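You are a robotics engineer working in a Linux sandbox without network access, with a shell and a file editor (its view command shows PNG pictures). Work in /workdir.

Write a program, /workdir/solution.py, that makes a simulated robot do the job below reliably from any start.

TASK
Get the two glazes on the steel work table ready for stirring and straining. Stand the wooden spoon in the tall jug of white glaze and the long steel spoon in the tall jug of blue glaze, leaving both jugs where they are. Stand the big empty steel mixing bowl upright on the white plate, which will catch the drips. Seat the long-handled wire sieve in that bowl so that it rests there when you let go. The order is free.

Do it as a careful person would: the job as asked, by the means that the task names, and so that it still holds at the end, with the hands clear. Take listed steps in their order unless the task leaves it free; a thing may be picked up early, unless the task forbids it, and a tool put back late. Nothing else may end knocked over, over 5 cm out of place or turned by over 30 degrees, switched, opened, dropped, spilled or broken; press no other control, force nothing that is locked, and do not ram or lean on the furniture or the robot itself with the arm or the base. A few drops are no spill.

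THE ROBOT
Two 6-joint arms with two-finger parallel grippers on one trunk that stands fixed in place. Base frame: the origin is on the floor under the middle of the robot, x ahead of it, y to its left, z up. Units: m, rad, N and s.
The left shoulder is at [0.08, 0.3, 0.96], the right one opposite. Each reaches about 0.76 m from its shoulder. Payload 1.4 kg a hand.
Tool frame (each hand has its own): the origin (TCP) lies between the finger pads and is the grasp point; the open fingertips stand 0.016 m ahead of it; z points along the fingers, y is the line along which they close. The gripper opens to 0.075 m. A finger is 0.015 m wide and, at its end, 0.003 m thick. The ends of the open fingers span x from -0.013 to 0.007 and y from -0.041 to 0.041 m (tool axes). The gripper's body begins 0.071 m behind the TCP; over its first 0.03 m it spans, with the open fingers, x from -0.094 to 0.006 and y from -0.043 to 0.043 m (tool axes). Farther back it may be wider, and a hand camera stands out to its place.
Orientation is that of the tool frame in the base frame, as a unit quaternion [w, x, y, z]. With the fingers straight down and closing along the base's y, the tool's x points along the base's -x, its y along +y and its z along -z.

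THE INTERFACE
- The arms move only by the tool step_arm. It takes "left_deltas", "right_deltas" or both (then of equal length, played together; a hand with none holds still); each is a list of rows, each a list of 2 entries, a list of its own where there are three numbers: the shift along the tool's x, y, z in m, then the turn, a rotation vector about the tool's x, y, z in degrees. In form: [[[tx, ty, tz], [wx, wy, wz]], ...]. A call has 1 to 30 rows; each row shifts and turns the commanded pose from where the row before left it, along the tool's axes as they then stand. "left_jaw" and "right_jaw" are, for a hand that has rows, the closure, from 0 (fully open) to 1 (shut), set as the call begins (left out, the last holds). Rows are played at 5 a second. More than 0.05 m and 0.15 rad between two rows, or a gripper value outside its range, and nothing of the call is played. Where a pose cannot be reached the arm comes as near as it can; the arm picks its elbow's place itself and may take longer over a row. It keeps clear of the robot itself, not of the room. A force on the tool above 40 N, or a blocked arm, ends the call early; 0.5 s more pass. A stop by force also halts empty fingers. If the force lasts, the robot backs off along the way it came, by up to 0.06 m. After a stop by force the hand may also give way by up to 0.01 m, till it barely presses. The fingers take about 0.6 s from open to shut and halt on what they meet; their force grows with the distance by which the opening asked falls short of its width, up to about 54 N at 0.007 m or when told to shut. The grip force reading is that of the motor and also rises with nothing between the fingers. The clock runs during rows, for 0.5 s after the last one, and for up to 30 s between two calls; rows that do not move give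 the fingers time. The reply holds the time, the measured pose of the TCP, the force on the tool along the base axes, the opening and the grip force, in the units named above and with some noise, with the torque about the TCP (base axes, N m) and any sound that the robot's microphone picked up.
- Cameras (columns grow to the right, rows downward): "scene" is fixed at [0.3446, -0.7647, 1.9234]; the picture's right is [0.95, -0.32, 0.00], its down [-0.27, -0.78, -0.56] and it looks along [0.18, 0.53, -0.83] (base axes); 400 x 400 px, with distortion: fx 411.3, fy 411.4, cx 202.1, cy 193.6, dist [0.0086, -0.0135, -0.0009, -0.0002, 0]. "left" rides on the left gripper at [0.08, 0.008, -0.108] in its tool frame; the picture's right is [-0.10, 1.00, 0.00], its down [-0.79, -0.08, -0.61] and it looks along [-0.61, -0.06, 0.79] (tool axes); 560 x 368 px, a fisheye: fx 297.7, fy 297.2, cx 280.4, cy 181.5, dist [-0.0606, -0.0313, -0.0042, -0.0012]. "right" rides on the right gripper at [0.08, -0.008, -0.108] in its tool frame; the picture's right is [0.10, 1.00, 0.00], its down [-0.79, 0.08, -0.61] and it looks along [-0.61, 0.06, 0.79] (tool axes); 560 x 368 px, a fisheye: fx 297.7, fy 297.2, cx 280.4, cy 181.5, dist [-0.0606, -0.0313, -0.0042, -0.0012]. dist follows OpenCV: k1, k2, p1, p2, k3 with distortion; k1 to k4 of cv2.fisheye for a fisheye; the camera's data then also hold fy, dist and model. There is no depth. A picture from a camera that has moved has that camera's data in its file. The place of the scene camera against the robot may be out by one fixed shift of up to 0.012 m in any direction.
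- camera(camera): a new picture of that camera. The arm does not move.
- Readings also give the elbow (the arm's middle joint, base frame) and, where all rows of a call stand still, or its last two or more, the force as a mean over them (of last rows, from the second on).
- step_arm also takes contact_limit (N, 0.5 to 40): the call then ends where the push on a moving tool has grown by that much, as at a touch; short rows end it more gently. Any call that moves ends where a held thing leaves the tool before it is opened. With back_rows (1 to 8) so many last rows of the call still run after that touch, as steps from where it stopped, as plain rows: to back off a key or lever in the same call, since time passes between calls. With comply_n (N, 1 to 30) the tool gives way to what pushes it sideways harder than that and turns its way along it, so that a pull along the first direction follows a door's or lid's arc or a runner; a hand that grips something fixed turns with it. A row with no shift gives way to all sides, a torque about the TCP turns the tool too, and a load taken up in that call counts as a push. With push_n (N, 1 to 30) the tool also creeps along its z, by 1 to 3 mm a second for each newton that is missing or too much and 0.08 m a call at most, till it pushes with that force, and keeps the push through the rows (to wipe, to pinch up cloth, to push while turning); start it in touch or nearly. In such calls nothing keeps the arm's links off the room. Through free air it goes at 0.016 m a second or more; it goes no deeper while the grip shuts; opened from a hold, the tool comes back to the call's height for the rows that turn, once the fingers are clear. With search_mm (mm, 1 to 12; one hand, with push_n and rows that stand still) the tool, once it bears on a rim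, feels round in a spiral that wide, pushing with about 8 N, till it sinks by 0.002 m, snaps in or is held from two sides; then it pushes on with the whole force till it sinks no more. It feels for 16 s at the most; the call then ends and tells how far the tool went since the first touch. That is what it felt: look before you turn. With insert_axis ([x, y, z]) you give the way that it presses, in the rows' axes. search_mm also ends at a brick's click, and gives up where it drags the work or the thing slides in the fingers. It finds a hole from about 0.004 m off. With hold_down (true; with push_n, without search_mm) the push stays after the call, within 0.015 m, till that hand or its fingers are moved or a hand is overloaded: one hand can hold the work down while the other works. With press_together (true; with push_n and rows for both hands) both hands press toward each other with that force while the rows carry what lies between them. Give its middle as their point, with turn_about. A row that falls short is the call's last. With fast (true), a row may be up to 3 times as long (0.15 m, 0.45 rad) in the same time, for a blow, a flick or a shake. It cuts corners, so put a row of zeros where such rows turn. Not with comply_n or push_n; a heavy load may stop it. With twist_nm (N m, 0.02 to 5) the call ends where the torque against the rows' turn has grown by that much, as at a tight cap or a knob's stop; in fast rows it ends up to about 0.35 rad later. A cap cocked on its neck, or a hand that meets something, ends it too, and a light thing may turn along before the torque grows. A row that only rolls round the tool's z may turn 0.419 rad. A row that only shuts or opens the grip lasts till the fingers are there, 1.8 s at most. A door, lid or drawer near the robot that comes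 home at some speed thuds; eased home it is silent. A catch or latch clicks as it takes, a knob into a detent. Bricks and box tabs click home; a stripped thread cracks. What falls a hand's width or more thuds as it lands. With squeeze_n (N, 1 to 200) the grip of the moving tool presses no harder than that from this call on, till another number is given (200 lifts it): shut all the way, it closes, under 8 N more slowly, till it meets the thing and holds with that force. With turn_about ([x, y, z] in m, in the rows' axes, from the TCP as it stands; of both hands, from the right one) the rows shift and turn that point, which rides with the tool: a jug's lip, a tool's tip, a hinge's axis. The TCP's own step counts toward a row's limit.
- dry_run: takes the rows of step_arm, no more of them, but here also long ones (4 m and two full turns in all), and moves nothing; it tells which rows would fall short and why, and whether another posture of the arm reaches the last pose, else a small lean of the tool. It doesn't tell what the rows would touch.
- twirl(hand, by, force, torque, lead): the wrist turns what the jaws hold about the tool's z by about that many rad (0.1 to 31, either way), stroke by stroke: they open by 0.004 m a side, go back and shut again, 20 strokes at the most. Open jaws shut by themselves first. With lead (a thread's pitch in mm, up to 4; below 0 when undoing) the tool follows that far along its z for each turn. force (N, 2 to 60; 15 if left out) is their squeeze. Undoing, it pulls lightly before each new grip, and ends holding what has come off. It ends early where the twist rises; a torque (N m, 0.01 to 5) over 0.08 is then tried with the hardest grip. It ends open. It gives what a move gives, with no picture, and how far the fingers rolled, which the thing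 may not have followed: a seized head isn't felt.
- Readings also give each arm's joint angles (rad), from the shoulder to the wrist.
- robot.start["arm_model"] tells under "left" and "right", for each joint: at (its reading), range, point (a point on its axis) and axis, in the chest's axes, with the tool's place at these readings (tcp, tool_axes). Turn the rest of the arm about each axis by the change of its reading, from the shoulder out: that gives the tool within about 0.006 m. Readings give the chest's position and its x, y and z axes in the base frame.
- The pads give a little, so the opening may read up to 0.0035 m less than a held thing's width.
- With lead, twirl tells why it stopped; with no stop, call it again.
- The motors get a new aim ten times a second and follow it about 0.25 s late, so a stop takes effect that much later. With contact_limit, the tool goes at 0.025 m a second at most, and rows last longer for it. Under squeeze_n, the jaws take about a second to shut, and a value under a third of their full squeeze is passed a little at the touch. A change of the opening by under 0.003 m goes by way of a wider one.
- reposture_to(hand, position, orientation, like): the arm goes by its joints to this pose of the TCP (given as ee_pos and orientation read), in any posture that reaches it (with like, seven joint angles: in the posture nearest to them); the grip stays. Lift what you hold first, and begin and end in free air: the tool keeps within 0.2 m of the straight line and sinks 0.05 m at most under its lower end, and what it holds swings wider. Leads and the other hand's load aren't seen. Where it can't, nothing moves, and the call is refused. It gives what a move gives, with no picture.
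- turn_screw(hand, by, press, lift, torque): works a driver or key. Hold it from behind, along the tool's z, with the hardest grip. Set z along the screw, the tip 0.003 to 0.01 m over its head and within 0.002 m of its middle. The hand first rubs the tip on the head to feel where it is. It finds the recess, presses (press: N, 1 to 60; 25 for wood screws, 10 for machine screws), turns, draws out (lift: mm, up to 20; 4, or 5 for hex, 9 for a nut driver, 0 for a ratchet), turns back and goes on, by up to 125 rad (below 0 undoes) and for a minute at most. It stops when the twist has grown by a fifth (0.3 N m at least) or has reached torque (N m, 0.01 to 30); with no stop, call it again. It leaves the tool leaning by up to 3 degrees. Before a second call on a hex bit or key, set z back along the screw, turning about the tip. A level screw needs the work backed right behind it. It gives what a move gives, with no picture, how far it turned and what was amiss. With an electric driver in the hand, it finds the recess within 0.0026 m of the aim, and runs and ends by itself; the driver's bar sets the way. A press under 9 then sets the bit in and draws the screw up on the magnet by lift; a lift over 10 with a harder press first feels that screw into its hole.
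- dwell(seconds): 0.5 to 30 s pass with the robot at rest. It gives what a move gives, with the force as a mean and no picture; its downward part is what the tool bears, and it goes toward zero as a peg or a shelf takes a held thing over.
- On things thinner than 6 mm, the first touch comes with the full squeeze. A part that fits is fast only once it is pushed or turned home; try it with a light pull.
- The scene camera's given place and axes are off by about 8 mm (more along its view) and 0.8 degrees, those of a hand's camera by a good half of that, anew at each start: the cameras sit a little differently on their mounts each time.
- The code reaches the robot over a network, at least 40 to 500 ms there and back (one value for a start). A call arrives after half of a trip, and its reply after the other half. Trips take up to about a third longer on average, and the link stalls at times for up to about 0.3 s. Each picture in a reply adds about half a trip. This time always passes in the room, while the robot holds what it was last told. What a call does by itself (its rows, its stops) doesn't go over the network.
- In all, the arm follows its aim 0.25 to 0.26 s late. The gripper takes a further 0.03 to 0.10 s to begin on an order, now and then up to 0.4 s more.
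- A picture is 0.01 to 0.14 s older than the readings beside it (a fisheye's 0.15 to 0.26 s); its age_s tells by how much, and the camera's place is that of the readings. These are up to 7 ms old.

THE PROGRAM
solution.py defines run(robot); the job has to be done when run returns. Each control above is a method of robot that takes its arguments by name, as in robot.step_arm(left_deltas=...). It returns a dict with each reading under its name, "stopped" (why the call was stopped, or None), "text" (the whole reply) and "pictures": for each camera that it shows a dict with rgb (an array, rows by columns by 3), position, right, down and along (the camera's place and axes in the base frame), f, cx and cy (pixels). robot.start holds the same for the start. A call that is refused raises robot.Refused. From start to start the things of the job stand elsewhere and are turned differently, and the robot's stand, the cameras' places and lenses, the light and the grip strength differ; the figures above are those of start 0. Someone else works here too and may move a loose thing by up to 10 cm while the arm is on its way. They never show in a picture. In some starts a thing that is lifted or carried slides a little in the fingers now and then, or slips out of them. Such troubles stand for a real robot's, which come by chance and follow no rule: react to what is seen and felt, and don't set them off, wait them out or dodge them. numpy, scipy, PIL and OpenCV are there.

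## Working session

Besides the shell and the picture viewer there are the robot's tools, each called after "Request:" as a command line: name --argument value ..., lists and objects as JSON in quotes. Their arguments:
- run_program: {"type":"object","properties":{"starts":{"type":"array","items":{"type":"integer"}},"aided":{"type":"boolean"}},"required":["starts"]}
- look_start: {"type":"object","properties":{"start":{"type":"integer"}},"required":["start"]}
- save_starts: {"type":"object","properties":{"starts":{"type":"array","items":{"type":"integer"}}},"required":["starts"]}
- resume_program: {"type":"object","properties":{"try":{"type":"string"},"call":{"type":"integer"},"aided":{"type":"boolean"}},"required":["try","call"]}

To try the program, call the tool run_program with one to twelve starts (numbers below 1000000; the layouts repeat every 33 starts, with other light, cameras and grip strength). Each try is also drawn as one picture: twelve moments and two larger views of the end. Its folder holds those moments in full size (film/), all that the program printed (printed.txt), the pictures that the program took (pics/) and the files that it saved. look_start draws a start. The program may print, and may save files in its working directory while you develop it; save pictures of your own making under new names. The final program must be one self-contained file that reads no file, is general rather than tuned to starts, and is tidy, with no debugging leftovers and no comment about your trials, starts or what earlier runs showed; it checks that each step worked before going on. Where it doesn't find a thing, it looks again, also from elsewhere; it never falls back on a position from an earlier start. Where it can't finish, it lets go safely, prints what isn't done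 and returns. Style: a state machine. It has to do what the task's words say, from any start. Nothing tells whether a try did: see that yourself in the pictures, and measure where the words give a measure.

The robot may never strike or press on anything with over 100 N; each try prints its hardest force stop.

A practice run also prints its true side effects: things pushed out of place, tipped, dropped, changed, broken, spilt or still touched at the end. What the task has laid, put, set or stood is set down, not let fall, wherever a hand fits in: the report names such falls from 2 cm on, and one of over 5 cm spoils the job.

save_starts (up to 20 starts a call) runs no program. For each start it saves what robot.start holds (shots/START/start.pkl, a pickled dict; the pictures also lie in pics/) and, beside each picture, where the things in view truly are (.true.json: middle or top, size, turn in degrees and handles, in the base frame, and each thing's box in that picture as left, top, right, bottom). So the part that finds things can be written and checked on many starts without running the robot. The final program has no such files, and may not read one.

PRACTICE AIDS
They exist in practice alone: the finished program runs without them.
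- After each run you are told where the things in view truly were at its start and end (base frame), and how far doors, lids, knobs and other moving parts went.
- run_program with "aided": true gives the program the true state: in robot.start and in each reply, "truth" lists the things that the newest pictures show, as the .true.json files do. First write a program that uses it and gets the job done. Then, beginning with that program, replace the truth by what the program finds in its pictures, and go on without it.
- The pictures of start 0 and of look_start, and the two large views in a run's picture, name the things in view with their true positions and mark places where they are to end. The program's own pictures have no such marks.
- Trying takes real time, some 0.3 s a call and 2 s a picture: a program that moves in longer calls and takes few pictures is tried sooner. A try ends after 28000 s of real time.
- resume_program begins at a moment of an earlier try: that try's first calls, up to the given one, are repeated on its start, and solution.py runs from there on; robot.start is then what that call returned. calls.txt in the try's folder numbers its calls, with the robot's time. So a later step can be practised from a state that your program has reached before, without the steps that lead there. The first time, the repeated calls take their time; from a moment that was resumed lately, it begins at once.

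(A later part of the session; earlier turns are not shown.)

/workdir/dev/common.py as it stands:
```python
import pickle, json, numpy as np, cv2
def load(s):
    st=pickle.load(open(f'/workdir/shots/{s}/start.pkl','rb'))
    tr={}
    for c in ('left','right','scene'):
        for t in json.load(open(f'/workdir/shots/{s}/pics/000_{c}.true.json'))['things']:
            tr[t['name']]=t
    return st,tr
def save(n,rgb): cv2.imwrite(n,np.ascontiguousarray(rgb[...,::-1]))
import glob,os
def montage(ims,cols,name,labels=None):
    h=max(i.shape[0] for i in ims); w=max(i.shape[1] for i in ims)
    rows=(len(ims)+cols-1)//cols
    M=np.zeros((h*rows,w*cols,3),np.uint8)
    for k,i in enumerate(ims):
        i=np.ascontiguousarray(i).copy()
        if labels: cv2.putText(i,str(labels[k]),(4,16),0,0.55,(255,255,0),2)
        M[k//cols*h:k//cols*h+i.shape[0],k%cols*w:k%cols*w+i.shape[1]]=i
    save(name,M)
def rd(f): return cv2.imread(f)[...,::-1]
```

Request:
run_program --starts '[0,1,11]' --aided true

```text
start 0: the program ran to its end; ended at 136 s after 76 calls; force stops 0; side effects: none; picture: runs/010_start0/film.png
truly, at the start (base frame, m): wooden spoon middle [0.46, -0.43, 0.908], turned 90.0 degrees; white glaze jug middle [0.482, -0.201, 1.002], turned -75.0 degrees; serving spoon middle [0.52, -0.45, 0.911], turned 90.0 degrees; blue glaze jug middle [0.492, -0.068, 1.0], turned 16.0 degrees; steel mixing bowl middle [0.65, -0.45, 0.962], turned 90.0 degrees; plate top [0.515, 0.16, 0.905], turned 90.0 degrees; sieve middle [0.479, 0.481, 0.946], turned 95.0 degrees; white plate middle [0.515, 0.16, 0.913], turned 90.0 degrees; teal gel colour middle [0.478, -0.647, 0.956], turned 85.0 degrees; large sponge crumb middle [0.492, 0.012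, 0.904], turned 110.0 degrees; lid middle [0.478, -0.647, 1.008], turned 85.0 degrees; egg yellow gel colour middle [0.49, -0.699, 0.956], turned 100.0 degrees; lid middle [0.49, -0.699, 1.008], turned 100.0 degrees; white gel colour middle [0.478, -0.751, 0.956], turned 115.0 degrees
truly, at the end (base frame, m): wooden spoon middle [0.46, -0.43, 0.908], turned 90.0 degrees; white glaze jug middle [0.482, -0.2, 1.002], turned -73.0 degrees; serving spoon middle [0.52, -0.45, 0.911], turned 90.0 degrees; blue glaze jug middle [0.492, -0.068, 1.0], turned 16.0 degrees; steel mixing bowl middle [0.497, 0.14, 0.968], turned 126.0 degrees; plate top [0.515, 0.16, 0.905], turned 90.0 degrees; sieve middle [0.541, 0.202, 0.989], turned 57.0 degrees; lid middle [0.478, -0.647, 1.008], turned 85.0 degrees; lid middle [0.49, -0.699, 1.008], turned 100.0 degrees; teal gel colour middle [0.478, -0.647, 0.956], turned 85.0 degrees; lid middle [0.478, -0.751, 1.008], turned 115.0 degrees; egg yellow gel colour middle [0.49, -0.699, 0.956], turned 100.0 degrees; white gel colour middle [0.478, -0.751, 0.956], turned 115.0 degrees
  []
   down t 128.1 pos [0.5854, 0.275, 1.0706] lag [0. 0. 0.] F [1.9, -1.1, 0.0] M [0.04, -0.16, 0.03] open 0.0248 grip 53.9 STOP stopped in row 3 (left hand): the force on the tool changed by as much []
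   off [-7.5 -6.6 30.6]
   MOVED mixing bowl [0.499 0.137 0.901] [0.497 0.14  0.904] 126.0 0
   inhand down [-0.  7. 21.] tilt 33 exp 23 [0.546, 0.215, 1.004]
   open t 130.1 pos [0.5853, 0.2748, 1.0687] lag [-0. -0. -2.] F [3.5, -1.2, 2.3] M [-0.04, 0.02, 0.0] open 0.0597 grip 0.1  []
   away t 132.3 pos [0.5635, 0.2799, 1.1386] lag [ 1. -0. -7.] F [-1.3, 0.4, -3.5] M [-0.03, -0.04, -0.01] open 0.0597 grip 0.2  []
   MOVED sieve [0.484 0.42  0.9  ] [0.508 0.151 0.9  ] 57.0 24
   {'name': 'sieve', 'centre': [0.541, 0.202, 0.989], 'size': [0.347, 0.17, 0.093], 'yaw': 57.0, 'tilt': 24, 'foot_top_z': [0.876, 1.103], 'handles': [[0.592, 0.281, 1.046]]}
{'wooden spoon': {'name': 'wooden spoon', 'centre': [0.46, -0.43, 0.908], 'size': [0.299, 0.048, 0.016], 'yaw': 90.0, 'tilt': 0, 'foot_top_z': [0.9, 0.916], 'handles': [[0.46, -0.489, 0.906]]}, 'white glaze jug': {'name': 'white glaze jug', 'centre': [0.482, -0.2, 1.002], 'size': [0.172, 0.135, 0.203], 'yaw': -73.0, 'tilt': 0, 'foot_top_z': [0.9, 1.103]}, 'serving spoon': {'name': 'serving spoon', 'centre': [0.52, -0.45, 0.911], 'size': [0.268, 0.057, 0.021], 'yaw': 90.0, 'tilt': 0, 'foot_top_z': [0.9, 0.922], 'handles': [[0.52, -0.487, 0.91]]}, 'blue glaze jug': {'name': 'blue glaze jug', 'centre': [0.492, -0.068, 1.0], 'size': [0.164, 0.127, 0.2], 'yaw': 16.0, 'tilt': 0, 'foot_top_z': [0.9, 1.1]}, 'steel mixing bowl': {'name': 'steel mixing bowl', 'centre': [0.497, 0.14, 0.968], 'size': [0.26, 0.256, 0.125], 'yaw': 126.0, 'tilt': 0, 'foot_top_z': [0.904, 1.032]}, 'plate': {'name': 'plate', 'top': [0.515, 0.16, 0.905], 'size': [0.129, 0.129], 'yaw': 90.0}, 'sieve': {'name': 'sieve', 'centre': [0.541, 0.202, 0.989], 'size': [0.347, 0.17, 0.093], 'yaw': 57.0, 'tilt': 24, 'foot_top_z': [0.876, 1.103], 'handles': [[0.592, 0.281,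 1.046]]}, 'lid': {'name': 'lid', 'centre': [0.49, -0.699, 1.008], 'size': [0.028, 0.028, 0.016], 'yaw': 100.0, 'tilt': 0, 'foot_top_z': [1.0, 1.016]}, 'teal gel colour': {'name': 'teal gel colour', 'centre': [0.478, -0.647, 0.956], 'size': [0.042, 0.042, 0.113], 'yaw': 85.0, 'tilt': 0, 'foot_top_z': [0.9, 1.013]}, 'egg yellow gel colour': {'name': 'egg yellow gel colour', 'centre': [0.49, -0.699, 0.956], 'size': [0.042, 0.042, 0.113], 'yaw': 100.0, 'tilt': 0, 'foot_top_z': [0.9, 1.013]}}

start 1: the program ran to its end; ended at 147 s after 78 calls; force stops 0; side effects: none; picture: runs/010_start1/film.png
truly, at the start (base frame, m): wooden spoon middle [0.51, -0.38, 0.908], turned 90.0 degrees; white glaze jug middle [0.532, -0.151, 1.002], turned -75.0 degrees; serving spoon middle [0.57, -0.4, 0.911], turned 90.0 degrees; blue glaze jug middle [0.542, -0.018, 1.0], turned 16.0 degrees; steel mixing bowl middle [0.7, -0.4, 0.962], turned 90.0 degrees; plate top [0.565, 0.21, 0.905], turned 90.0 degrees; sieve middle [0.484, 0.547, 0.946], turned 147.0 degrees; teal gel colour middle [0.528, -0.597, 0.956], turned 85.0 degrees; white plate middle [0.565, 0.21, 0.913], turned 90.0 degrees; egg yellow gel colour middle [0.54, -0.649, 0.956], turned 100.0 degrees; lid middle [0.528, -0.597, 1.008], turned 85.0 degrees; white gel colour middle [0.528, -0.701, 0.956], turned 115.0 degrees; lid middle [0.54, -0.649, 1.008], turned 100.0 degrees; lid middle [0.528, -0.701, 1.008], turned 115.0 degrees; large sponge crumb middle [0.542, 0.062, 0.904], turned 110.0 degrees; red rubber spatula middle [0.584, -0.817, 1.02], turned 101.0 degrees
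truly, at the end (base frame, m): wooden spoon middle [0.51, -0.38, 0.908], turned 90.0 degrees; white glaze jug middle [0.532, -0.151, 1.002], turned -75.0 degrees; serving spoon middle [0.57, -0.4, 0.911], turned 90.0 degrees; blue glaze jug middle [0.542, -0.018, 1.0], turned 16.0 degrees; steel mixing bowl middle [0.556, 0.19, 0.967], turned 140.0 degrees; plate top [0.565, 0.21, 0.905], turned 90.0 degrees; sieve middle [0.485, 0.23, 0.991], turned 151.0 degrees; lid middle [0.528, -0.597, 1.008], turned 85.0 degrees; lid middle [0.54, -0.649, 1.008], turned 100.0 degrees; teal gel colour middle [0.528, -0.597, 0.956], turned 85.0 degrees; lid middle [0.528, -0.701, 1.008], turned 115.0 degrees; egg yellow gel colour middle [0.54, -0.649, 0.956], turned 100.0 degrees; white gel colour middle [0.528, -0.701, 0.956], turned 115.0 degrees
.01] open 0.0252 grip 60.5 STOP stopped in row 3 (left hand): the force on the tool changed by as much []
   off [-15.5  -0.1  21.4]
   inhand down [ 7.  4. -4.] tilt 23 exp 20 [0.467, 0.237, 1.017]
   open t 140.4 pos [0.3911, 0.2747, 1.0654] lag [-0. -0.  0.] F [3.1, 0.4, 0.8] M [-0.04, 0.02, -0.02] open 0.0602 grip 0.0  []
   away t 142.7 pos [0.3532, 0.2757, 1.1438] lag [-1. -0.  3.] F [1.3, -0.7, 1.5] M [0.02, 0.0, 0.04] open 0.0602 grip 0.1  []
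   MOVED sieve [0.535 0.514 0.9  ] [0.538 0.2   0.9  ] 151.0 25
   {'name': 'sieve', 'centre': [0.485, 0.23, 0.991], 'size': [0.347, 0.17, 0.093], 'yaw': 151.0, 'tilt': 25, 'foot_top_z': [0.875, 1.107], 'handles': [[0.404, 0.275, 1.049]]}
{'wooden spoon': {'name': 'wooden spoon', 'centre': [0.51, -0.38, 0.908], 'size': [0.299, 0.048, 0.016], 'yaw': 90.0, 'tilt': 0, 'foot_top_z': [0.9, 0.916], 'handles': [[0.51, -0.439, 0.906]]}, 'white glaze jug': {'name': 'white glaze jug', 'centre': [0.532, -0.151, 1.002], 'size': [0.172, 0.135, 0.203], 'yaw': -75.0, 'tilt': 0, 'foot_top_z': [0.9, 1.103]}, 'serving spoon': {'name': 'serving spoon', 'centre': [0.57, -0.4, 0.911], 'size': [0.268, 0.057, 0.021], 'yaw': 90.0, 'tilt': 0, 'foot_top_z': [0.9, 0.922], 'handles': [[0.57, -0.437, 0.91]]}, 'blue glaze jug': {'name': 'blue glaze jug', 'centre': [0.542, -0.018, 1.0], 'size': [0.164, 0.127, 0.2], 'yaw': 16.0, 'tilt': 0, 'foot_top_z': [0.9, 1.1]}, 'steel mixing bowl': {'name': 'steel mixing bowl', 'centre': [0.556, 0.19, 0.967], 'size': [0.26, 0.256, 0.125], 'yaw': 140.0, 'tilt': 0, 'foot_top_z': [0.905, 1.03]}, 'plate': {'name': 'plate', 'top': [0.565, 0.21, 0.905], 'size': [0.129, 0.129], 'yaw': 90.0}, 'sieve': {'name': 'sieve', 'centre': [0.485, 0.23, 0.991], 'size': [0.347, 0.17, 0.093], 'yaw': 151.0, 'tilt': 25, 'foot_top_z': [0.875, 1.107], 'handles': [[0.404, 0.275, 1.049]]}, 'lid': {'name': 'lid', 'centre': [0.528, -0.701, 1.008], 'size': [0.028, 0.028, 0.016], 'yaw': 115.0, 'tilt': 0, 'foot_top_z': [1.0, 1.016]}, 'teal gel colour': {'name': 'teal gel colour', 'centre': [0.528, -0.597, 0.956], 'size': [0.042, 0.042, 0.113], 'yaw': 85.0, 'tilt': 0, 'foot_top_z': [0.9, 1.013]}, 'egg yellow gel colour': {'name': 'egg yellow gel colour', 'centre': [0.54, -0.649, 0.956], 'size': [0.042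, 0.042, 0.113], 'yaw': 100.0, 'tilt': 0, 'foot_top_z': [0.9, 1.013]}, 'white gel colour': {'name': 'white gel colour', 'centre': [0.528, -0.701, 0.956], 'size': [0.042, 0.042, 0.113], 'yaw': 115.0, 'tilt': 0, 'foot_top_z': [0.9, 1.013]}}

start 11: the program ran to its end; ended at 145 s after 77 calls; force stops 0; side effects: none; picture: runs/010_start11/film.png
truly, at the start (base frame, m): wooden spoon middle [0.46, -0.43, 0.908], turned 90.0 degrees; white glaze jug middle [0.482, -0.201, 1.002], turned -75.0 degrees; serving spoon middle [0.52, -0.45, 0.911], turned 90.0 degrees; blue glaze jug middle [0.492, -0.068, 1.0], turned 16.0 degrees; steel mixing bowl middle [0.65, -0.45, 0.962], turned 90.0 degrees; plate top [0.515, 0.16, 0.905], turned 90.0 degrees; sieve middle [0.521, 0.489, 0.946], turned -93.0 degrees; white plate middle [0.515, 0.16, 0.913], turned 90.0 degrees; teal gel colour middle [0.478, -0.647, 0.956], turned 85.0 degrees; large sponge crumb middle [0.492, 0.012, 0.904], turned 110.0 degrees; lid middle [0.478, -0.647, 1.008], turned 85.0 degrees; egg yellow gel colour middle [0.49, -0.699, 0.956], turned 100.0 degrees; lid middle [0.49, -0.699, 1.008], turned 100.0 degrees; white gel colour middle [0.478, -0.751, 0.956], turned 115.0 degrees; lid middle [0.478, -0.751, 1.008], turned 115.0 degrees
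truly, at the end (base frame, m): wooden spoon middle [0.46, -0.43, 0.908], turned 90.0 degrees; white glaze jug middle [0.482, -0.2, 1.002], turned -74.0 degrees; griddle stand middle [-1.065, -0.272, 0.325], turned 90.0 degrees; serving spoon middle [0.52, -0.45, 0.911], turned 90.0 degrees; blue glaze jug middle [0.492, -0.068, 1.0], turned 16.0 degrees; steel mixing bowl middle [0.49, 0.157, 0.967], turned 130.0 degrees; sieve middle [0.43, 0.109, 0.99], turned -133.0 degrees; lid middle [0.478, -0.647, 1.008], turned 85.0 degrees; lid middle [0.49, -0.699, 1.008], turned 100.0 degrees; teal gel colour middle [0.478, -0.647, 0.956], turned 85.0 degrees; lid middle [0.478, -0.751, 1.008], turned 115.0 degrees; egg yellow gel colour middle [0.49, -0.699, 0.956], turned 100.0 degrees; white gel colour middle [0.478, -0.751, 0.956], turned 115.0 degrees
 3
   inhand down [-1. -8.  5.] tilt 71 exp 22 [0.42, 0.107, 1.014]
   open t 137.1 pos [0.3685, 0.0361, 1.0736] lag [ 0. -0.  0.] F [-1.8, 1.1, -2.3] M [0.05, 0.0, 0.0] open 0.0602 grip 0.1  []
   away t 139.4 pos [0.3446, 0.053, 1.1459] lag [ 2. -2. -4.] F [0.0, -0.6, -2.7] M [0.03, -0.04, 0.0] open 0.0602 grip 0.1  []
   MOVED mixing bowl [0.488 0.153 0.899] [0.49  0.157 0.905] 130.0 0
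   MOVED sieve [0.524 0.55  0.9  ] [0.472 0.154 0.9  ] -133.0 24
   {'name': 'sieve', 'centre': [0.43, 0.109, 0.99], 'size': [0.347, 0.17, 0.093], 'yaw': -133.0, 'tilt': 24, 'foot_top_z': [0.874, 1.106], 'handles': [[0.367, 0.04, 1.048]]}
{'wooden spoon': {'name': 'wooden spoon', 'centre': [0.46, -0.43, 0.908], 'size': [0.299, 0.048, 0.016], 'yaw': 90.0, 'tilt': 0, 'foot_top_z': [0.9, 0.916], 'handles': [[0.46, -0.489, 0.906]]}, 'white glaze jug': {'name': 'white glaze jug', 'centre': [0.482, -0.2, 1.002], 'size': [0.172, 0.135, 0.203], 'yaw': -74.0, 'tilt': 0, 'foot_top_z': [0.9, 1.103]}, 'griddle stand': {'name': 'griddle stand', 'centre': [-1.065, -0.272, 0.325], 'size': [1.956, 0.77, 0.65], 'yaw': 90.0, 'tilt': 0, 'foot_top_z': [0.0, 0.65]}, 'serving spoon': {'name': 'serving spoon', 'centre': [0.52, -0.45, 0.911], 'size': [0.268, 0.057, 0.021], 'yaw': 90.0, 'tilt': 0, 'foot_top_z': [0.9, 0.922], 'handles': [[0.52, -0.487, 0.91]]}, 'blue glaze jug': {'name': 'blue glaze jug', 'centre': [0.492, -0.068, 1.0], 'size': [0.164, 0.127, 0.2], 'yaw': 16.0, 'tilt': 0, 'foot_top_z': [0.9, 1.1]}, 'steel mixing bowl': {'name': 'steel mixing bowl', 'centre': [0.49, 0.157, 0.967], 'size': [0.26, 0.256, 0.125], 'yaw': 130.0, 'tilt': 0, 'foot_top_z': [0.905, 1.03]}, 'sieve': {'name': 'sieve', 'centre': [0.43, 0.109, 0.99], 'size': [0.347, 0.17, 0.093], 'yaw': -133.0, 'tilt': 24, 'foot_top_z': [0.874, 1.106], 'handles': [[0.367, 0.04, 1.048]]}, 'lid': {'name': 'lid', 'centre': [0.478, -0.751, 1.008], 'size': [0.028, 0.028, 0.016], 'yaw': 115.0, 'tilt': 0, 'foot_top_z': [1.0, 1.016]}, 'teal gel colour': {'name': 'teal gel colour', 'centre': [0.478, -0.647, 0.956], 'size': [0.042, 0.042, 0.113], 'yaw': 85.0, 'tilt': 0, 'foot_top_z': [0.9, 1.013]}, 'egg yellow gel colour': {'name': 'egg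 yellow gel colour', 'centre': [0.49, -0.699, 0.956], 'size': [0.042, 0.042, 0.113], 'yaw': 100.0, 'tilt': 0, 'foot_top_z': [0.9, 1.013]}, 'white gel colour': {'name': 'white gel colour', 'centre': [0.478, -0.751, 0.956], 'size': [0.042, 0.042, 0.113], 'yaw': 115.0, 'tilt': 0, 'foot_top_z': [0.9, 1.013]}}
```

```bash
cd /workdir/runs; cut -c1-200 010_start0/printed.txt | sed "s/'size'.*'yaw'/yaw/" | head -70
```

```text
mixing bowl 0
   hover t 11.5 pos [0.5415, -0.3708, 1.0769] lag [-4. -2. -0.] F [-3.9, 0.9, -2.4] M [0.01, 0.06, -0.06] open 0.05 grip 0.0  []
   grasp 0.56 [0.078 0.093 0.108] [ 0.447 -0.567 -0.692] [-16.  28.  57.  64.  36. -60.]
   near t 13.2 pos [0.553, -0.3733, 1.0288] lag [-3. -2.  6.] F [-4.5, 2.1, -2.2] M [0.02, 0.03, -0.05] open 0.05 grip 0.0  []
   at t 14.8 pos [0.5577, -0.3721, 1.0062] lag [-2. -1.  4.] F [-4.9, 1.5, -1.7] M [-0.03, 0.02, -0.02] open 0.05 grip 0.1  []
   off [ 0.4  0.1 -2.2]
   shut t 16.6 pos [0.5585, -0.3705, 1.0068] lag [-1.  0.  4.] F [-3.8, 1.1, -0.3] M [-0.08, 0.02, 0.03] open 0.0132 grip 53.9  []
   {'name': 'steel mixing bowl', 'centre': [0.648, -0.452, 0.963], yaw: 88.0, 'tilt': 0, 'foot_top_z': [0.9, 1.025]}
   lift t 19.1 pos [0.5326, -0.3649, 1.0449] lag [-13.   4. -32.] F [5.4, -2.6, -0.8] M [0.22, 0.26, 0.04] open 0.0132 grip 54.0  []
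   inhand lift [ 6.  3. -2.] tilt 1 exp 1 [0.619, -0.447, 0.996]
   route 0.4
   over t 26.1 pos [0.3775, 0.1405, 1.0627] lag [ -9. -11. -20.] F [1.0, -0.9, -1.4] M [0.01, 0.43, 0.08] open 0.0132 grip 53.9  []
   inhand over [10.  1. -5.] tilt 2 exp 2 [0.498, 0.131, 1.012]
   low t 27.6 pos [0.379, 0.1453, 1.0289] lag [-12. -11. -19.] F [2.8, 2.5, -0.2] M [-0.02, 0.42, 0.06] open 0.0132 grip 54.4  []
   down t 28.8 pos [0.3798, 0.1467, 1.0235] lag [0. 0. 0.] F [2.6, 2.9, 0.6] M [0.0, 0.04, -0.01] open 0.0132 grip 54.2 STOP stopped in row 3 (right hand): the force on the tool changed by as muc []
   off [-14.2 -13.3  10.1]
   inhand down [ 9. -1. -6.] tilt 3 exp 3 [0.5, 0.135, 0.97]
   open t 30.7 pos [0.38, 0.1463, 1.0223] lag [ 0. -0. -1.] F [2.5, 3.6, 2.1] M [-0.04, 0.03, -0.01] open 0.0503 grip 0.0  []
   away t 32.9 pos [0.3701, 0.1346, 1.0994] lag [-0.  0. -2.] F [3.9, 2.9, 3.4] M [-0.02, 0.0, -0.03] open 0.0503 grip 0.1  []
   MOVED mixing bowl [ 0.65 -0.45  0.9 ] [0.499 0.137 0.901] 127.0 2
   {'name': 'steel mixing bowl', 'centre': [0.499, 0.137, 0.969], yaw: 127.0, 'tilt': 2, 'foot_top_z': [0.901, 1.038]}
steel spoon 0
   hover t 42.6 pos [0.5222, -0.5452, 0.9892] lag [1. 1. 7.] F [4.8, -1.8, 2.6] M [0.04, -0.04, 0.03] open 0.0362 grip 0.0  []
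   grasp 3.33 [-0.096  0.     0.022] [-0.259 -0.168 -0.951] [-30.  51.  31.  82.  -8.  60.]
   near t 44.4 pos [0.5195, -0.5453, 0.9416] lag [-1.  1.  5.] F [-8.8, 4.7, -2.9] M [-0.01, -0.05, 0.07] open 0.0362 grip 0.0  []
   touch t 45.5 pos [0.5194, -0.5452, 0.9413] lag [0. 0. 0.] F [-5.6, 3.0, -2.5] M [0.01, -0.05, -0.01] open 0.0362 grip 0.0 STOP 1 []
   off [ 0.5  0.4 25.7]
   shut t 48.4 pos [0.5205, -0.5458, 0.9478] lag [ 1. -1.  6.] F [-2.8, 1.2, -0.8] M [0.04, 0.0, -0.01] open 0.0 grip 39.1  []
   {'name': 'serving spoon', 'centre': [0.52, -0.45, 0.911], yaw: 90.0, 'tilt': 0, 'foot_top_z': [0.9, 0.922], 'handles': [[0.52, -0.487, 0.91]]}
   lift t 50.3 pos [0.5222, -0.5471, 0.9722] lag [  1.  -1. -10.] F [2.2, -0.5, -0.5] M [0.01, -0.03, 0.05] open 0.0 grip 39.4  []
   inhand lift [ 15. -15.  40.] tilt 0 exp 5 [0.52, -0.45, 0.911]
   route 0.3
   over t 57.4 pos [0.3237, -0.1507, 1.3407] lag [ 9. -1.  3.] F [2.6, -1.1, 1.9] M [0.04, 0.04, 0.02] open 0.0 grip 39.5  []
   inhand over [ 172. -298. -375.] tilt 0 exp 132 [0.52, -0.45, 0.911]
   low t 61.0 pos [0.4527, -0.0956, 1.1706] lag [ 5. -3.  3.] F [-1.4, -1.5, 1.9] M [-0.02, 0.06, 0.06] open 0.0 grip 39.0  []
   down t 65.2 pos [0.4679, -0.0832, 1.1189] lag [ 5. -3.  9.] F [-0.5, -1.0, 1.8] M [-0.04, 0.17, 0.06] open 0.0 grip 39.2  []
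   off [  6.4   3.2 -14.2]
   inhand down [  35. -320. -231.] tilt 0 exp 98 [0.52, -0.45, 0.911]
   open t 67.1 pos [0.4677, -0.0828, 1.1186] lag [ 5. -2.  8.] F [-0.7, -0.1, 1.4] M [0.03, -0.02, 0.05] open 0.036 grip 0.1  []
   away t 70.3 pos [0.4092, -0.1112, 1.2446] lag [ 7. -0. -3.] F [-0.1, 1.5, -1.6] M [-0.02, 0.02, -0.03] open 0.036 grip 0.0  []
   {'name': 'serving spoon', 'centre': [0.52, -0.45, 0.911], yaw: 90.0, 'tilt': 0, 'foot_top_z': [0.9, 0.922], 'handles': [[0.52, -0.487, 0.91]]}
wooden spoon 0
   hover t 78.0 pos [0.4636, -0.5201, 0.9832] lag [2. 1. 5.] F [-10.5, 6.5, -6.1] M [-0.02, -0.07, 0.06] open 0.036 grip 0.2  []
   grasp 0.13 [-0.091  0.     0.018] [-0.174 -0.    -0.985] [-30.  45.  41.  89.  -9.  59.]
   near t 79.7 pos [0.4627, -0.5211, 0.9402] lag [ 2. -0.  7.] F [7.0, -3.3, 2.3] M [0.01, 0.1, 0.02] open 0.036 grip 0.1  []
   touch t 80.8 pos [0.4615, -0.5199, 0.9379] lag [0. 0. 0.] F [-4.9, 2.8, -2.3] M [0.01, -0.03, -0.03] open 0.036 grip 0.1 STOP 1 []
   off [ 2.5 -0.9 24.1]
   shut t 83.5 pos [0.4627, -0.5211, 0.9428] lag [ 1. -1.  4.] F [-4.9, 3.7, -2.7] M [0.02, 0.0, -0.01] open 0.0 grip 41.1  []
   {'name': 'wooden spoon', 'centre': [0.46, -0.43, 0.908], yaw: 90.0, 'tilt': 0, 'foot_top_z': [0.9, 0.916], 'handles': [[0.46, -0.489, 0.906]]}
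   lift t 85.5 pos [0.4639, -0.5226, 0.9726] lag [ 3. -1. -6.] F [6.6, -3.1, 2.2] M [0.02, 0.04, -0.04] open 0.0 grip 41.2  []
   inhand lift [ 14. -11.  48.] tilt 0 exp 7 [0.46, -0.43, 0.908]
   route 0.5
   over t 92.8 pos [0.2732, -0.2732, 1.3377] lag [ 4. -4.  3.] F [1.0, -0.9, 2.4] M [0.03, 0.02, 0.01] open 0.0 grip 41.4  []
   inhand over [ 272. -217. -248.] tilt 0 exp 136 [0.46, -0.43, 0.908]
   low t 96.3 pos [0.4347, -0.2311, 1.1798] lag [ 2. -4.  2.] F [-1.4, -1.8, -0.1] M [-0.01, 0.0, 0.01] open 0.0 grip 41.5  []
   down t 100.5 pos [0.4601, -0.22, 1.128] lag [ 3. -5.  7.] F [-1.2, -1.6, 2.5] M [-0.02, 0.17, 0.11] open 0.0 grip 41.8  []
   off [  9.4   2.2 -15.5]
   inhand down [ 112. -207.  -85.] tilt 0 exp 98 [0.46, -0.43, 0.908]
   open t 102.4 pos [0.46, -0.2191, 1.1275] lag [ 3. -4.  6.] F [0.8, -0.6, 0.5] M [-0.03, 0.02, 0.07] open 0.036 grip 0.1  []
   away t 105.6 pos [0.3837, -0.2425, 1.2506] lag [ 5. -2. -3.] F [-0.1, 1.0, -0.3] M [-0.01, 0.02, -0.06] open 0.036 grip 0.1  []
   {'name': 'wooden spoon', 'centre': [0.46, -0.43, 0.908], yaw: 90.0, 'tilt': 0, 'foot_top_z': [0.9, 0.916], 'handles': [[0.46, -0.489, 0.906]]}
sieve 0
   hover t 112.1 pos [0.4643, 0.5801, 1.017] lag [-2. -2. -5.] F [-6.7, -3.1, -2.8] M [0.02, 0.01, -0.04] open 0.06 grip 0.1  []
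   grasp 1.39 [0.165 0.    0.062] [ 0.559 -0.108 -0.822] [ 30.  36.  50.  72.  27. -62.]
   near t 113.6 pos [0.4675, 0.5808, 0.9762] lag [-2. -4. -1.] F [0.5, 0.4, 1.0] M [-0.05, 0.02, -0.03] open 0.06 grip 0.0  []
   at t 115.0 pos [0.4682, 0.5827, 0.9579] lag [-4. -6. -6.] F [-5.0, -2.6, -1.8] M [-0.05, -0.02, 0.05] open 0.06 grip 0.0  []
   off [-1.7 -1.9 -4.6]
   shut t 116.8 pos [0.4688, 0.5828, 0.9581] lag [-3. -5. -5.] F [-5.8, -1.7, 0.2] M [0.0, 0.01, -0.01] open 0.025 grip 54.4  []
   {'name': 'sieve', 'centre': [0.475, 0.481, 0.946], yaw: 95.0, 'tilt': 0, 'foot_top_z': [0.899, 0.993], 'handles': [[0.465, 0.589, 0.961]]}
   lift t 118.9 pos [0.464, 0.5801, 1.0029] lag [ -2.  -2. -19.] F [5.9, 3.3, 0.3] M [0.13, -0.01, 0.0] open 0.0248 grip 54.2  []
```

View /workdir/runs/010_start0/film.png

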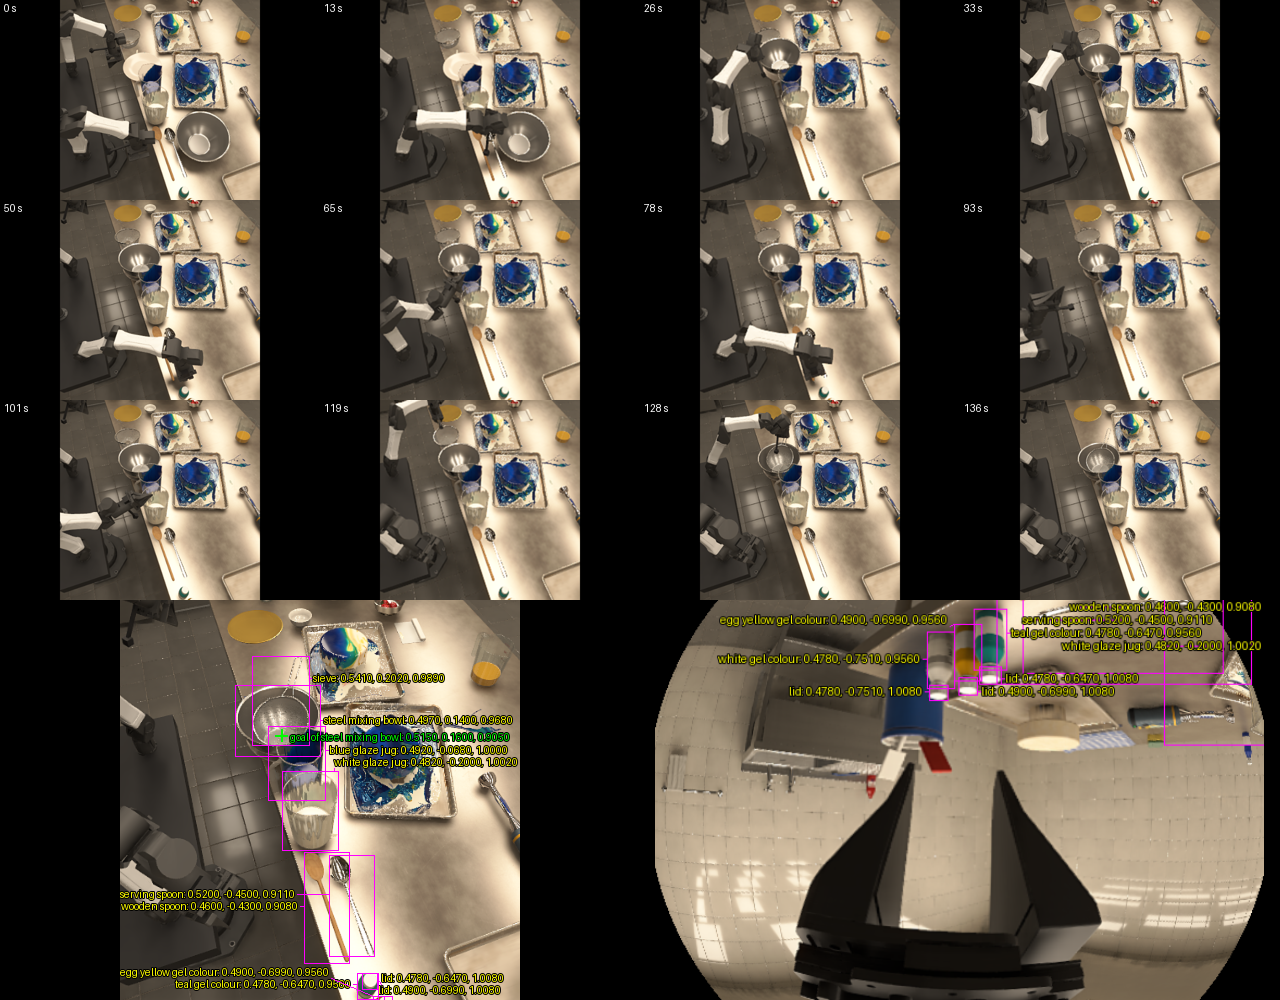

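```bash
cd /workdir/runs; for s in 0 1 11; do sed -n '/^sieve 0/,$p' 010_start$s/printed.txt | cut -c1-170 | sed "s/'size'.*'yaw'/yaw/" | grep -v "^{" | tail -n +3; done; grep -A14 "^mixing" 010_start1/printed.txt | cut -c1-170; cd ../dev; python - <<'EOF'
from common import *
ims=[]
for s in (0,1,11):
    d=f'/workdir/runs/010_start{s}/pics/'
    ims+=[rd(f) for f in sorted(glob.glob(d+'*_left.png'))[-3:]]
ims+=[rd(f) for f in sorted(glob.glob('/workdir/runs/010_start0/pics/*_right.png'))[1:4]]
montage(ims,3,'m.png')
EOF
```

```text
   grasp 1.39 [0.165 0.    0.062] [ 0.559 -0.108 -0.822] [ 30.  36.  50.  72.  27. -62.]
   near t 113.6 pos [0.4675, 0.5808, 0.9762] lag [-2. -4. -1.] F [0.5, 0.4, 1.0] M [-0.05, 0.02, -0.03] open 0.06 grip 0.0  []
   at t 115.0 pos [0.4682, 0.5827, 0.9579] lag [-4. -6. -6.] F [-5.0, -2.6, -1.8] M [-0.05, -0.02, 0.05] open 0.06 grip 0.0  []
   off [-1.7 -1.9 -4.6]
   shut t 116.8 pos [0.4688, 0.5828, 0.9581] lag [-3. -5. -5.] F [-5.8, -1.7, 0.2] M [0.0, 0.01, -0.01] open 0.025 grip 54.4  []
   {'name': 'sieve', 'centre': [0.475, 0.481, 0.946], yaw: 95.0, 'tilt': 0, 'foot_top_z': [0.899, 0.993], 'handles': [[0.465, 0.589, 0.961
   lift t 118.9 pos [0.464, 0.5801, 1.0029] lag [ -2.  -2. -19.] F [5.9, 3.3, 0.3] M [0.13, -0.01, 0.0] open 0.0248 grip 54.2  []
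   inhand lift [ 5.  5. 19.] tilt 14 exp 4 [0.472, 0.484, 0.966]
   route 1.4
   over t 124.6 pos [0.5496, 0.2899, 1.1621] lag [ -4.  -1. -11.] F [-4.5, 2.6, -4.8] M [0.1, -0.06, -0.05] open 0.0248 grip 54.7  []
   inhand over [ 3.  9. 31.] tilt 44 exp 29 [0.526, 0.234, 1.084]
   low t 126.9 pos [0.5835, 0.2762, 1.0745] lag [-3. -7.  0.] F [-0.5, -0.3, 1.9] M [-0.11, 0.19, 0.09] open 0.0248 grip 54.0  []
   down t 128.1 pos [0.5854, 0.275, 1.0706] lag [0. 0. 0.] F [1.9, -1.1, 0.0] M [0.04, -0.16, 0.03] open 0.0248 grip 53.9 STOP stopped in row 3 (left hand): the force on 
   off [-7.5 -6.6 30.6]
   MOVED mixing bowl [0.499 0.137 0.901] [0.497 0.14  0.904] 126.0 0
   inhand down [-0.  7. 21.] tilt 33 exp 23 [0.546, 0.215, 1.004]
   open t 130.1 pos [0.5853, 0.2748, 1.0687] lag [-0. -0. -2.] F [3.5, -1.2, 2.3] M [-0.04, 0.02, 0.0] open 0.0597 grip 0.1  []
   away t 132.3 pos [0.5635, 0.2799, 1.1386] lag [ 1. -0. -7.] F [-1.3, 0.4, -3.5] M [-0.03, -0.04, -0.01] open 0.0597 grip 0.2  []
   MOVED sieve [0.484 0.42  0.9  ] [0.508 0.151 0.9  ] 57.0 24
   {'name': 'sieve', 'centre': [0.541, 0.202, 0.989], yaw: 57.0, 'tilt': 24, 'foot_top_z': [0.876, 1.103], 'handles': [[0.592, 0.281, 1.04
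   grasp 1.05 [0.165 0.    0.062] [-0.719 -0.    -0.695] [ 53.  38.  49.  90. -46.  85.]
   near t 122.7 pos [0.3923, 0.6002, 0.9744] lag [-4. -3. -3.] F [-2.6, -5.4, -2.2] M [0.02, 0.04, 0.01] open 0.0601 grip 0.0  []
   at t 124.2 pos [0.396, 0.6039, 0.9613] lag [-5. -3. -4.] F [-3.3, -5.8, -1.4] M [0.09, 0.03, -0.05] open 0.0601 grip 0.0  []
   off [-0.8  0.3 -1.2]
   shut t 126.3 pos [0.396, 0.6042, 0.9611] lag [-5. -3. -4.] F [-1.0, -0.7, 0.2] M [0.01, 0.01, -0.01] open 0.0252 grip 60.1  []
   {'name': 'sieve', 'centre': [0.483, 0.546, 0.946], yaw: 149.0, 'tilt': 0, 'foot_top_z': [0.9, 0.993], 'handles': [[0.391, 0.602, 0.961]
   lift t 128.6 pos [0.3895, 0.5998, 1.0028] lag [ -5.  -0. -18.] F [1.5, 2.5, -1.3] M [0.06, 0.08, 0.01] open 0.0252 grip 59.7  []
   inhand lift [ 1. -2.  0.] tilt 6 exp 5 [0.476, 0.543, 0.985]
   route 1.3
   over t 134.3 pos [0.3374, 0.2783, 1.1633] lag [-5.  1. -9.] F [1.8, 1.5, 2.6] M [0.02, 0.05, -0.05] open 0.0252 grip 60.2  []
   inhand over [10.  4. -4.] tilt 13 exp 10 [0.423, 0.241, 1.139]
   low t 136.9 pos [0.3882, 0.275, 1.0731] lag [-8. -1. -5.] F [-1.0, 0.7, 0.5] M [0.03, 0.13, -0.06] open 0.0252 grip 60.0  []
   down t 138.3 pos [0.3911, 0.2751, 1.0654] lag [0. 0. 0.] F [4.6, 0.5, 2.6] M [0.01, 0.11, 0.01] open 0.0252 grip 60.5 STOP stopped in row 3 (left hand): the force on t
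   off [-15.5  -0.1  21.4]
   inhand down [ 7.  4. -4.] tilt 23 exp 20 [0.467, 0.237, 1.017]
   open t 140.4 pos [0.3911, 0.2747, 1.0654] lag [-0. -0.  0.] F [3.1, 0.4, 0.8] M [-0.04, 0.02, -0.02] open 0.0602 grip 0.0  []
   away t 142.7 pos [0.3532, 0.2757, 1.1438] lag [-1. -0.  3.] F [1.3, -0.7, 1.5] M [0.02, 0.0, 0.04] open 0.0602 grip 0.1  []
   MOVED sieve [0.535 0.514 0.9  ] [0.538 0.2   0.9  ] 151.0 25
   {'name': 'sieve', 'centre': [0.485, 0.23, 0.991], yaw: 151.0, 'tilt': 25, 'foot_top_z': [0.875, 1.107], 'handles': [[0.404, 0.275, 1.04
   grasp 1.85 [0.165 0.    0.062] [ 0.07   0.258 -0.964] [  8.  28.  61.  77.  -7. 100.]
   near t 119.3 pos [0.5113, 0.3865, 0.9801] lag [-4.  1.  3.] F [-2.6, -0.2, -0.1] M [0.02, 0.05, 0.04] open 0.06 grip 0.1  []
   at t 120.9 pos [0.5138, 0.3852, 0.9599] lag [-6.  2.  0.] F [-4.4, -0.5, -1.7] M [0.0, 0.02, 0.03] open 0.06 grip 0.1  []
   off [-1.8  0.1 -2.6]
   shut t 122.9 pos [0.5136, 0.3852, 0.9597] lag [-6.  2.  0.] F [-2.9, -0.4, -0.6] M [0.0, -0.01, 0.04] open 0.0252 grip 55.0  []
   {'name': 'sieve', 'centre': [0.525, 0.489, 0.947], yaw: -95.0, 'tilt': 1, 'foot_top_z': [0.897, 0.996], 'handles': [[0.515, 0.381, 0.96
   lift t 125.3 pos [0.5064, 0.3817, 1.0077] lag [ -5.  -3. -15.] F [4.2, 0.3, -0.4] M [-0.21, -0.04, -0.01] open 0.0252 grip 55.6  []
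   inhand lift [-2.  6.  2.] tilt 4 exp 5 [0.519, 0.483, 0.992]
   route 1.2
   over t 131.2 pos [0.3345, 0.0582, 1.1643] lag [-3.  6. -5.] F [-1.0, 1.9, -2.2] M [-0.1, 0.09, -0.04] open 0.0046 grip 54.7  []
   inhand over [-1. -9.  6.] tilt 57 exp 29 [0.397, 0.118, 1.104]
   low t 133.7 pos [0.369, 0.0351, 1.0747] lag [-3.  7.  3.] F [-0.4, -0.2, 1.2] M [0.13, 0.06, 0.15] open 0.0046 grip 55.1  []
   down t 134.9 pos [0.3685, 0.0365, 1.0735] lag [0. 0. 0.] F [1.0, -0.5, -0.3] M [-0.01, 0.0, 0.02] open 0.0046 grip 55.1 STOP stopped in row 3 (left hand): the force on
   off [-10.   13.5  36.5]
   MOVED mixing bowl [0.487 0.157 0.898] [0.488 0.153 0.899] 130.0 3
   inhand down [-1. -8.  5.] tilt 71 exp 22 [0.42, 0.107, 1.014]
   open t 137.1 pos [0.3685, 0.0361, 1.0736] lag [ 0. -0.  0.] F [-1.8, 1.1, -2.3] M [0.05, 0.0, 0.0] open 0.0602 grip 0.1  []
   away t 139.4 pos [0.3446, 0.053, 1.1459] lag [ 2. -2. -4.] F [0.0, -0.6, -2.7] M [0.03, -0.04, 0.0] open 0.0602 grip 0.1  []
   MOVED mixing bowl [0.488 0.153 0.899] [0.49  0.157 0.905] 130.0 0
   MOVED sieve [0.524 0.55  0.9  ] [0.472 0.154 0.9  ] -133.0 24
   {'name': 'sieve', 'centre': [0.43, 0.109, 0.99], yaw: -133.0, 'tilt': 24, 'foot_top_z': [0.874, 1.106], 'handles': [[0.367, 0.04, 1.048
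mixing bowl 0
   hover t 11.5 pos [0.6085, -0.3077, 1.077] lag [-3. -2. -0.] F [-4.3, 1.2, -1.1] M [0.03, 0.05, -0.02] open 0.05 grip 0.0  []
   grasp 1.13 [0.093 0.078 0.108] [ 0.477 -0.73  -0.489] [ -8.  28.  66.  32.  35. -37.]
   near t 13.4 pos [0.6192, -0.3081, 1.0289] lag [-2. -1.  6.] F [-2.7, 0.9, 1.4] M [0.0, 0.04, -0.05] open 0.05 grip 0.0  []
   at t 15.1 pos [0.6216, -0.3081, 1.0062] lag [-2. -2.  4.] F [-3.8, 2.1, 0.5] M [0.02, 0.05, -0.01] open 0.05 grip 0.0  []
   off [-0.6 -0.8 -2.2]
   shut t 17.0 pos [0.6199, -0.3053, 1.0026] lag [-4.  1. -0.] F [-0.2, 0.3, 1.2] M [0.04, 0.03, 0.02] open 0.0144 grip 60.5  []
   {'name': 'steel mixing bowl', 'centre': [0.699, -0.402, 0.965], 'size': [0.26, 0.256, 0.125], 'yaw': 89.0, 'tilt': 4, 'foot_top_z': [0.89, 1.04]}
   lift t 19.7 pos [0.6014, -0.3029, 1.0362] lag [-10.   3. -41.] F [4.0, -0.1, -3.5] M [0.26, 0.18, 0.01] open 0.0143 grip 60.2  []
   inhand lift [-8. -7. -5.] tilt 4 exp 2 [0.68, -0.399, 0.997]
   route 0.4
   over t 26.9 pos [0.4257, 0.1935, 1.0516] lag [-12.  -9. -31.] F [-5.8, -5.3, -5.7] M [0.03, 0.44, -0.01] open 0.0143 grip 59.8  []
   inhand over [-3. -8. -5.] tilt 4 exp 2 [0.552, 0.189, 1.007]
   low t 28.6 pos [0.4285, 0.197, 1.0191] lag [-13. -10. -29.] F [-1.0, -0.2, -2.5] M [-0.01, 0.47, -0.02] open 0.0143 grip 59.4  []
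   down t 29.7 pos [0.4273, 0.1964, 1.0162] lag [0. 0. 0.] F [1.0, 0.9, 1.0] M [0.03, 0.22, 0.0] open 0.0141 grip 60.0 STOP stopped in row 2 (right hand): the force on th
```

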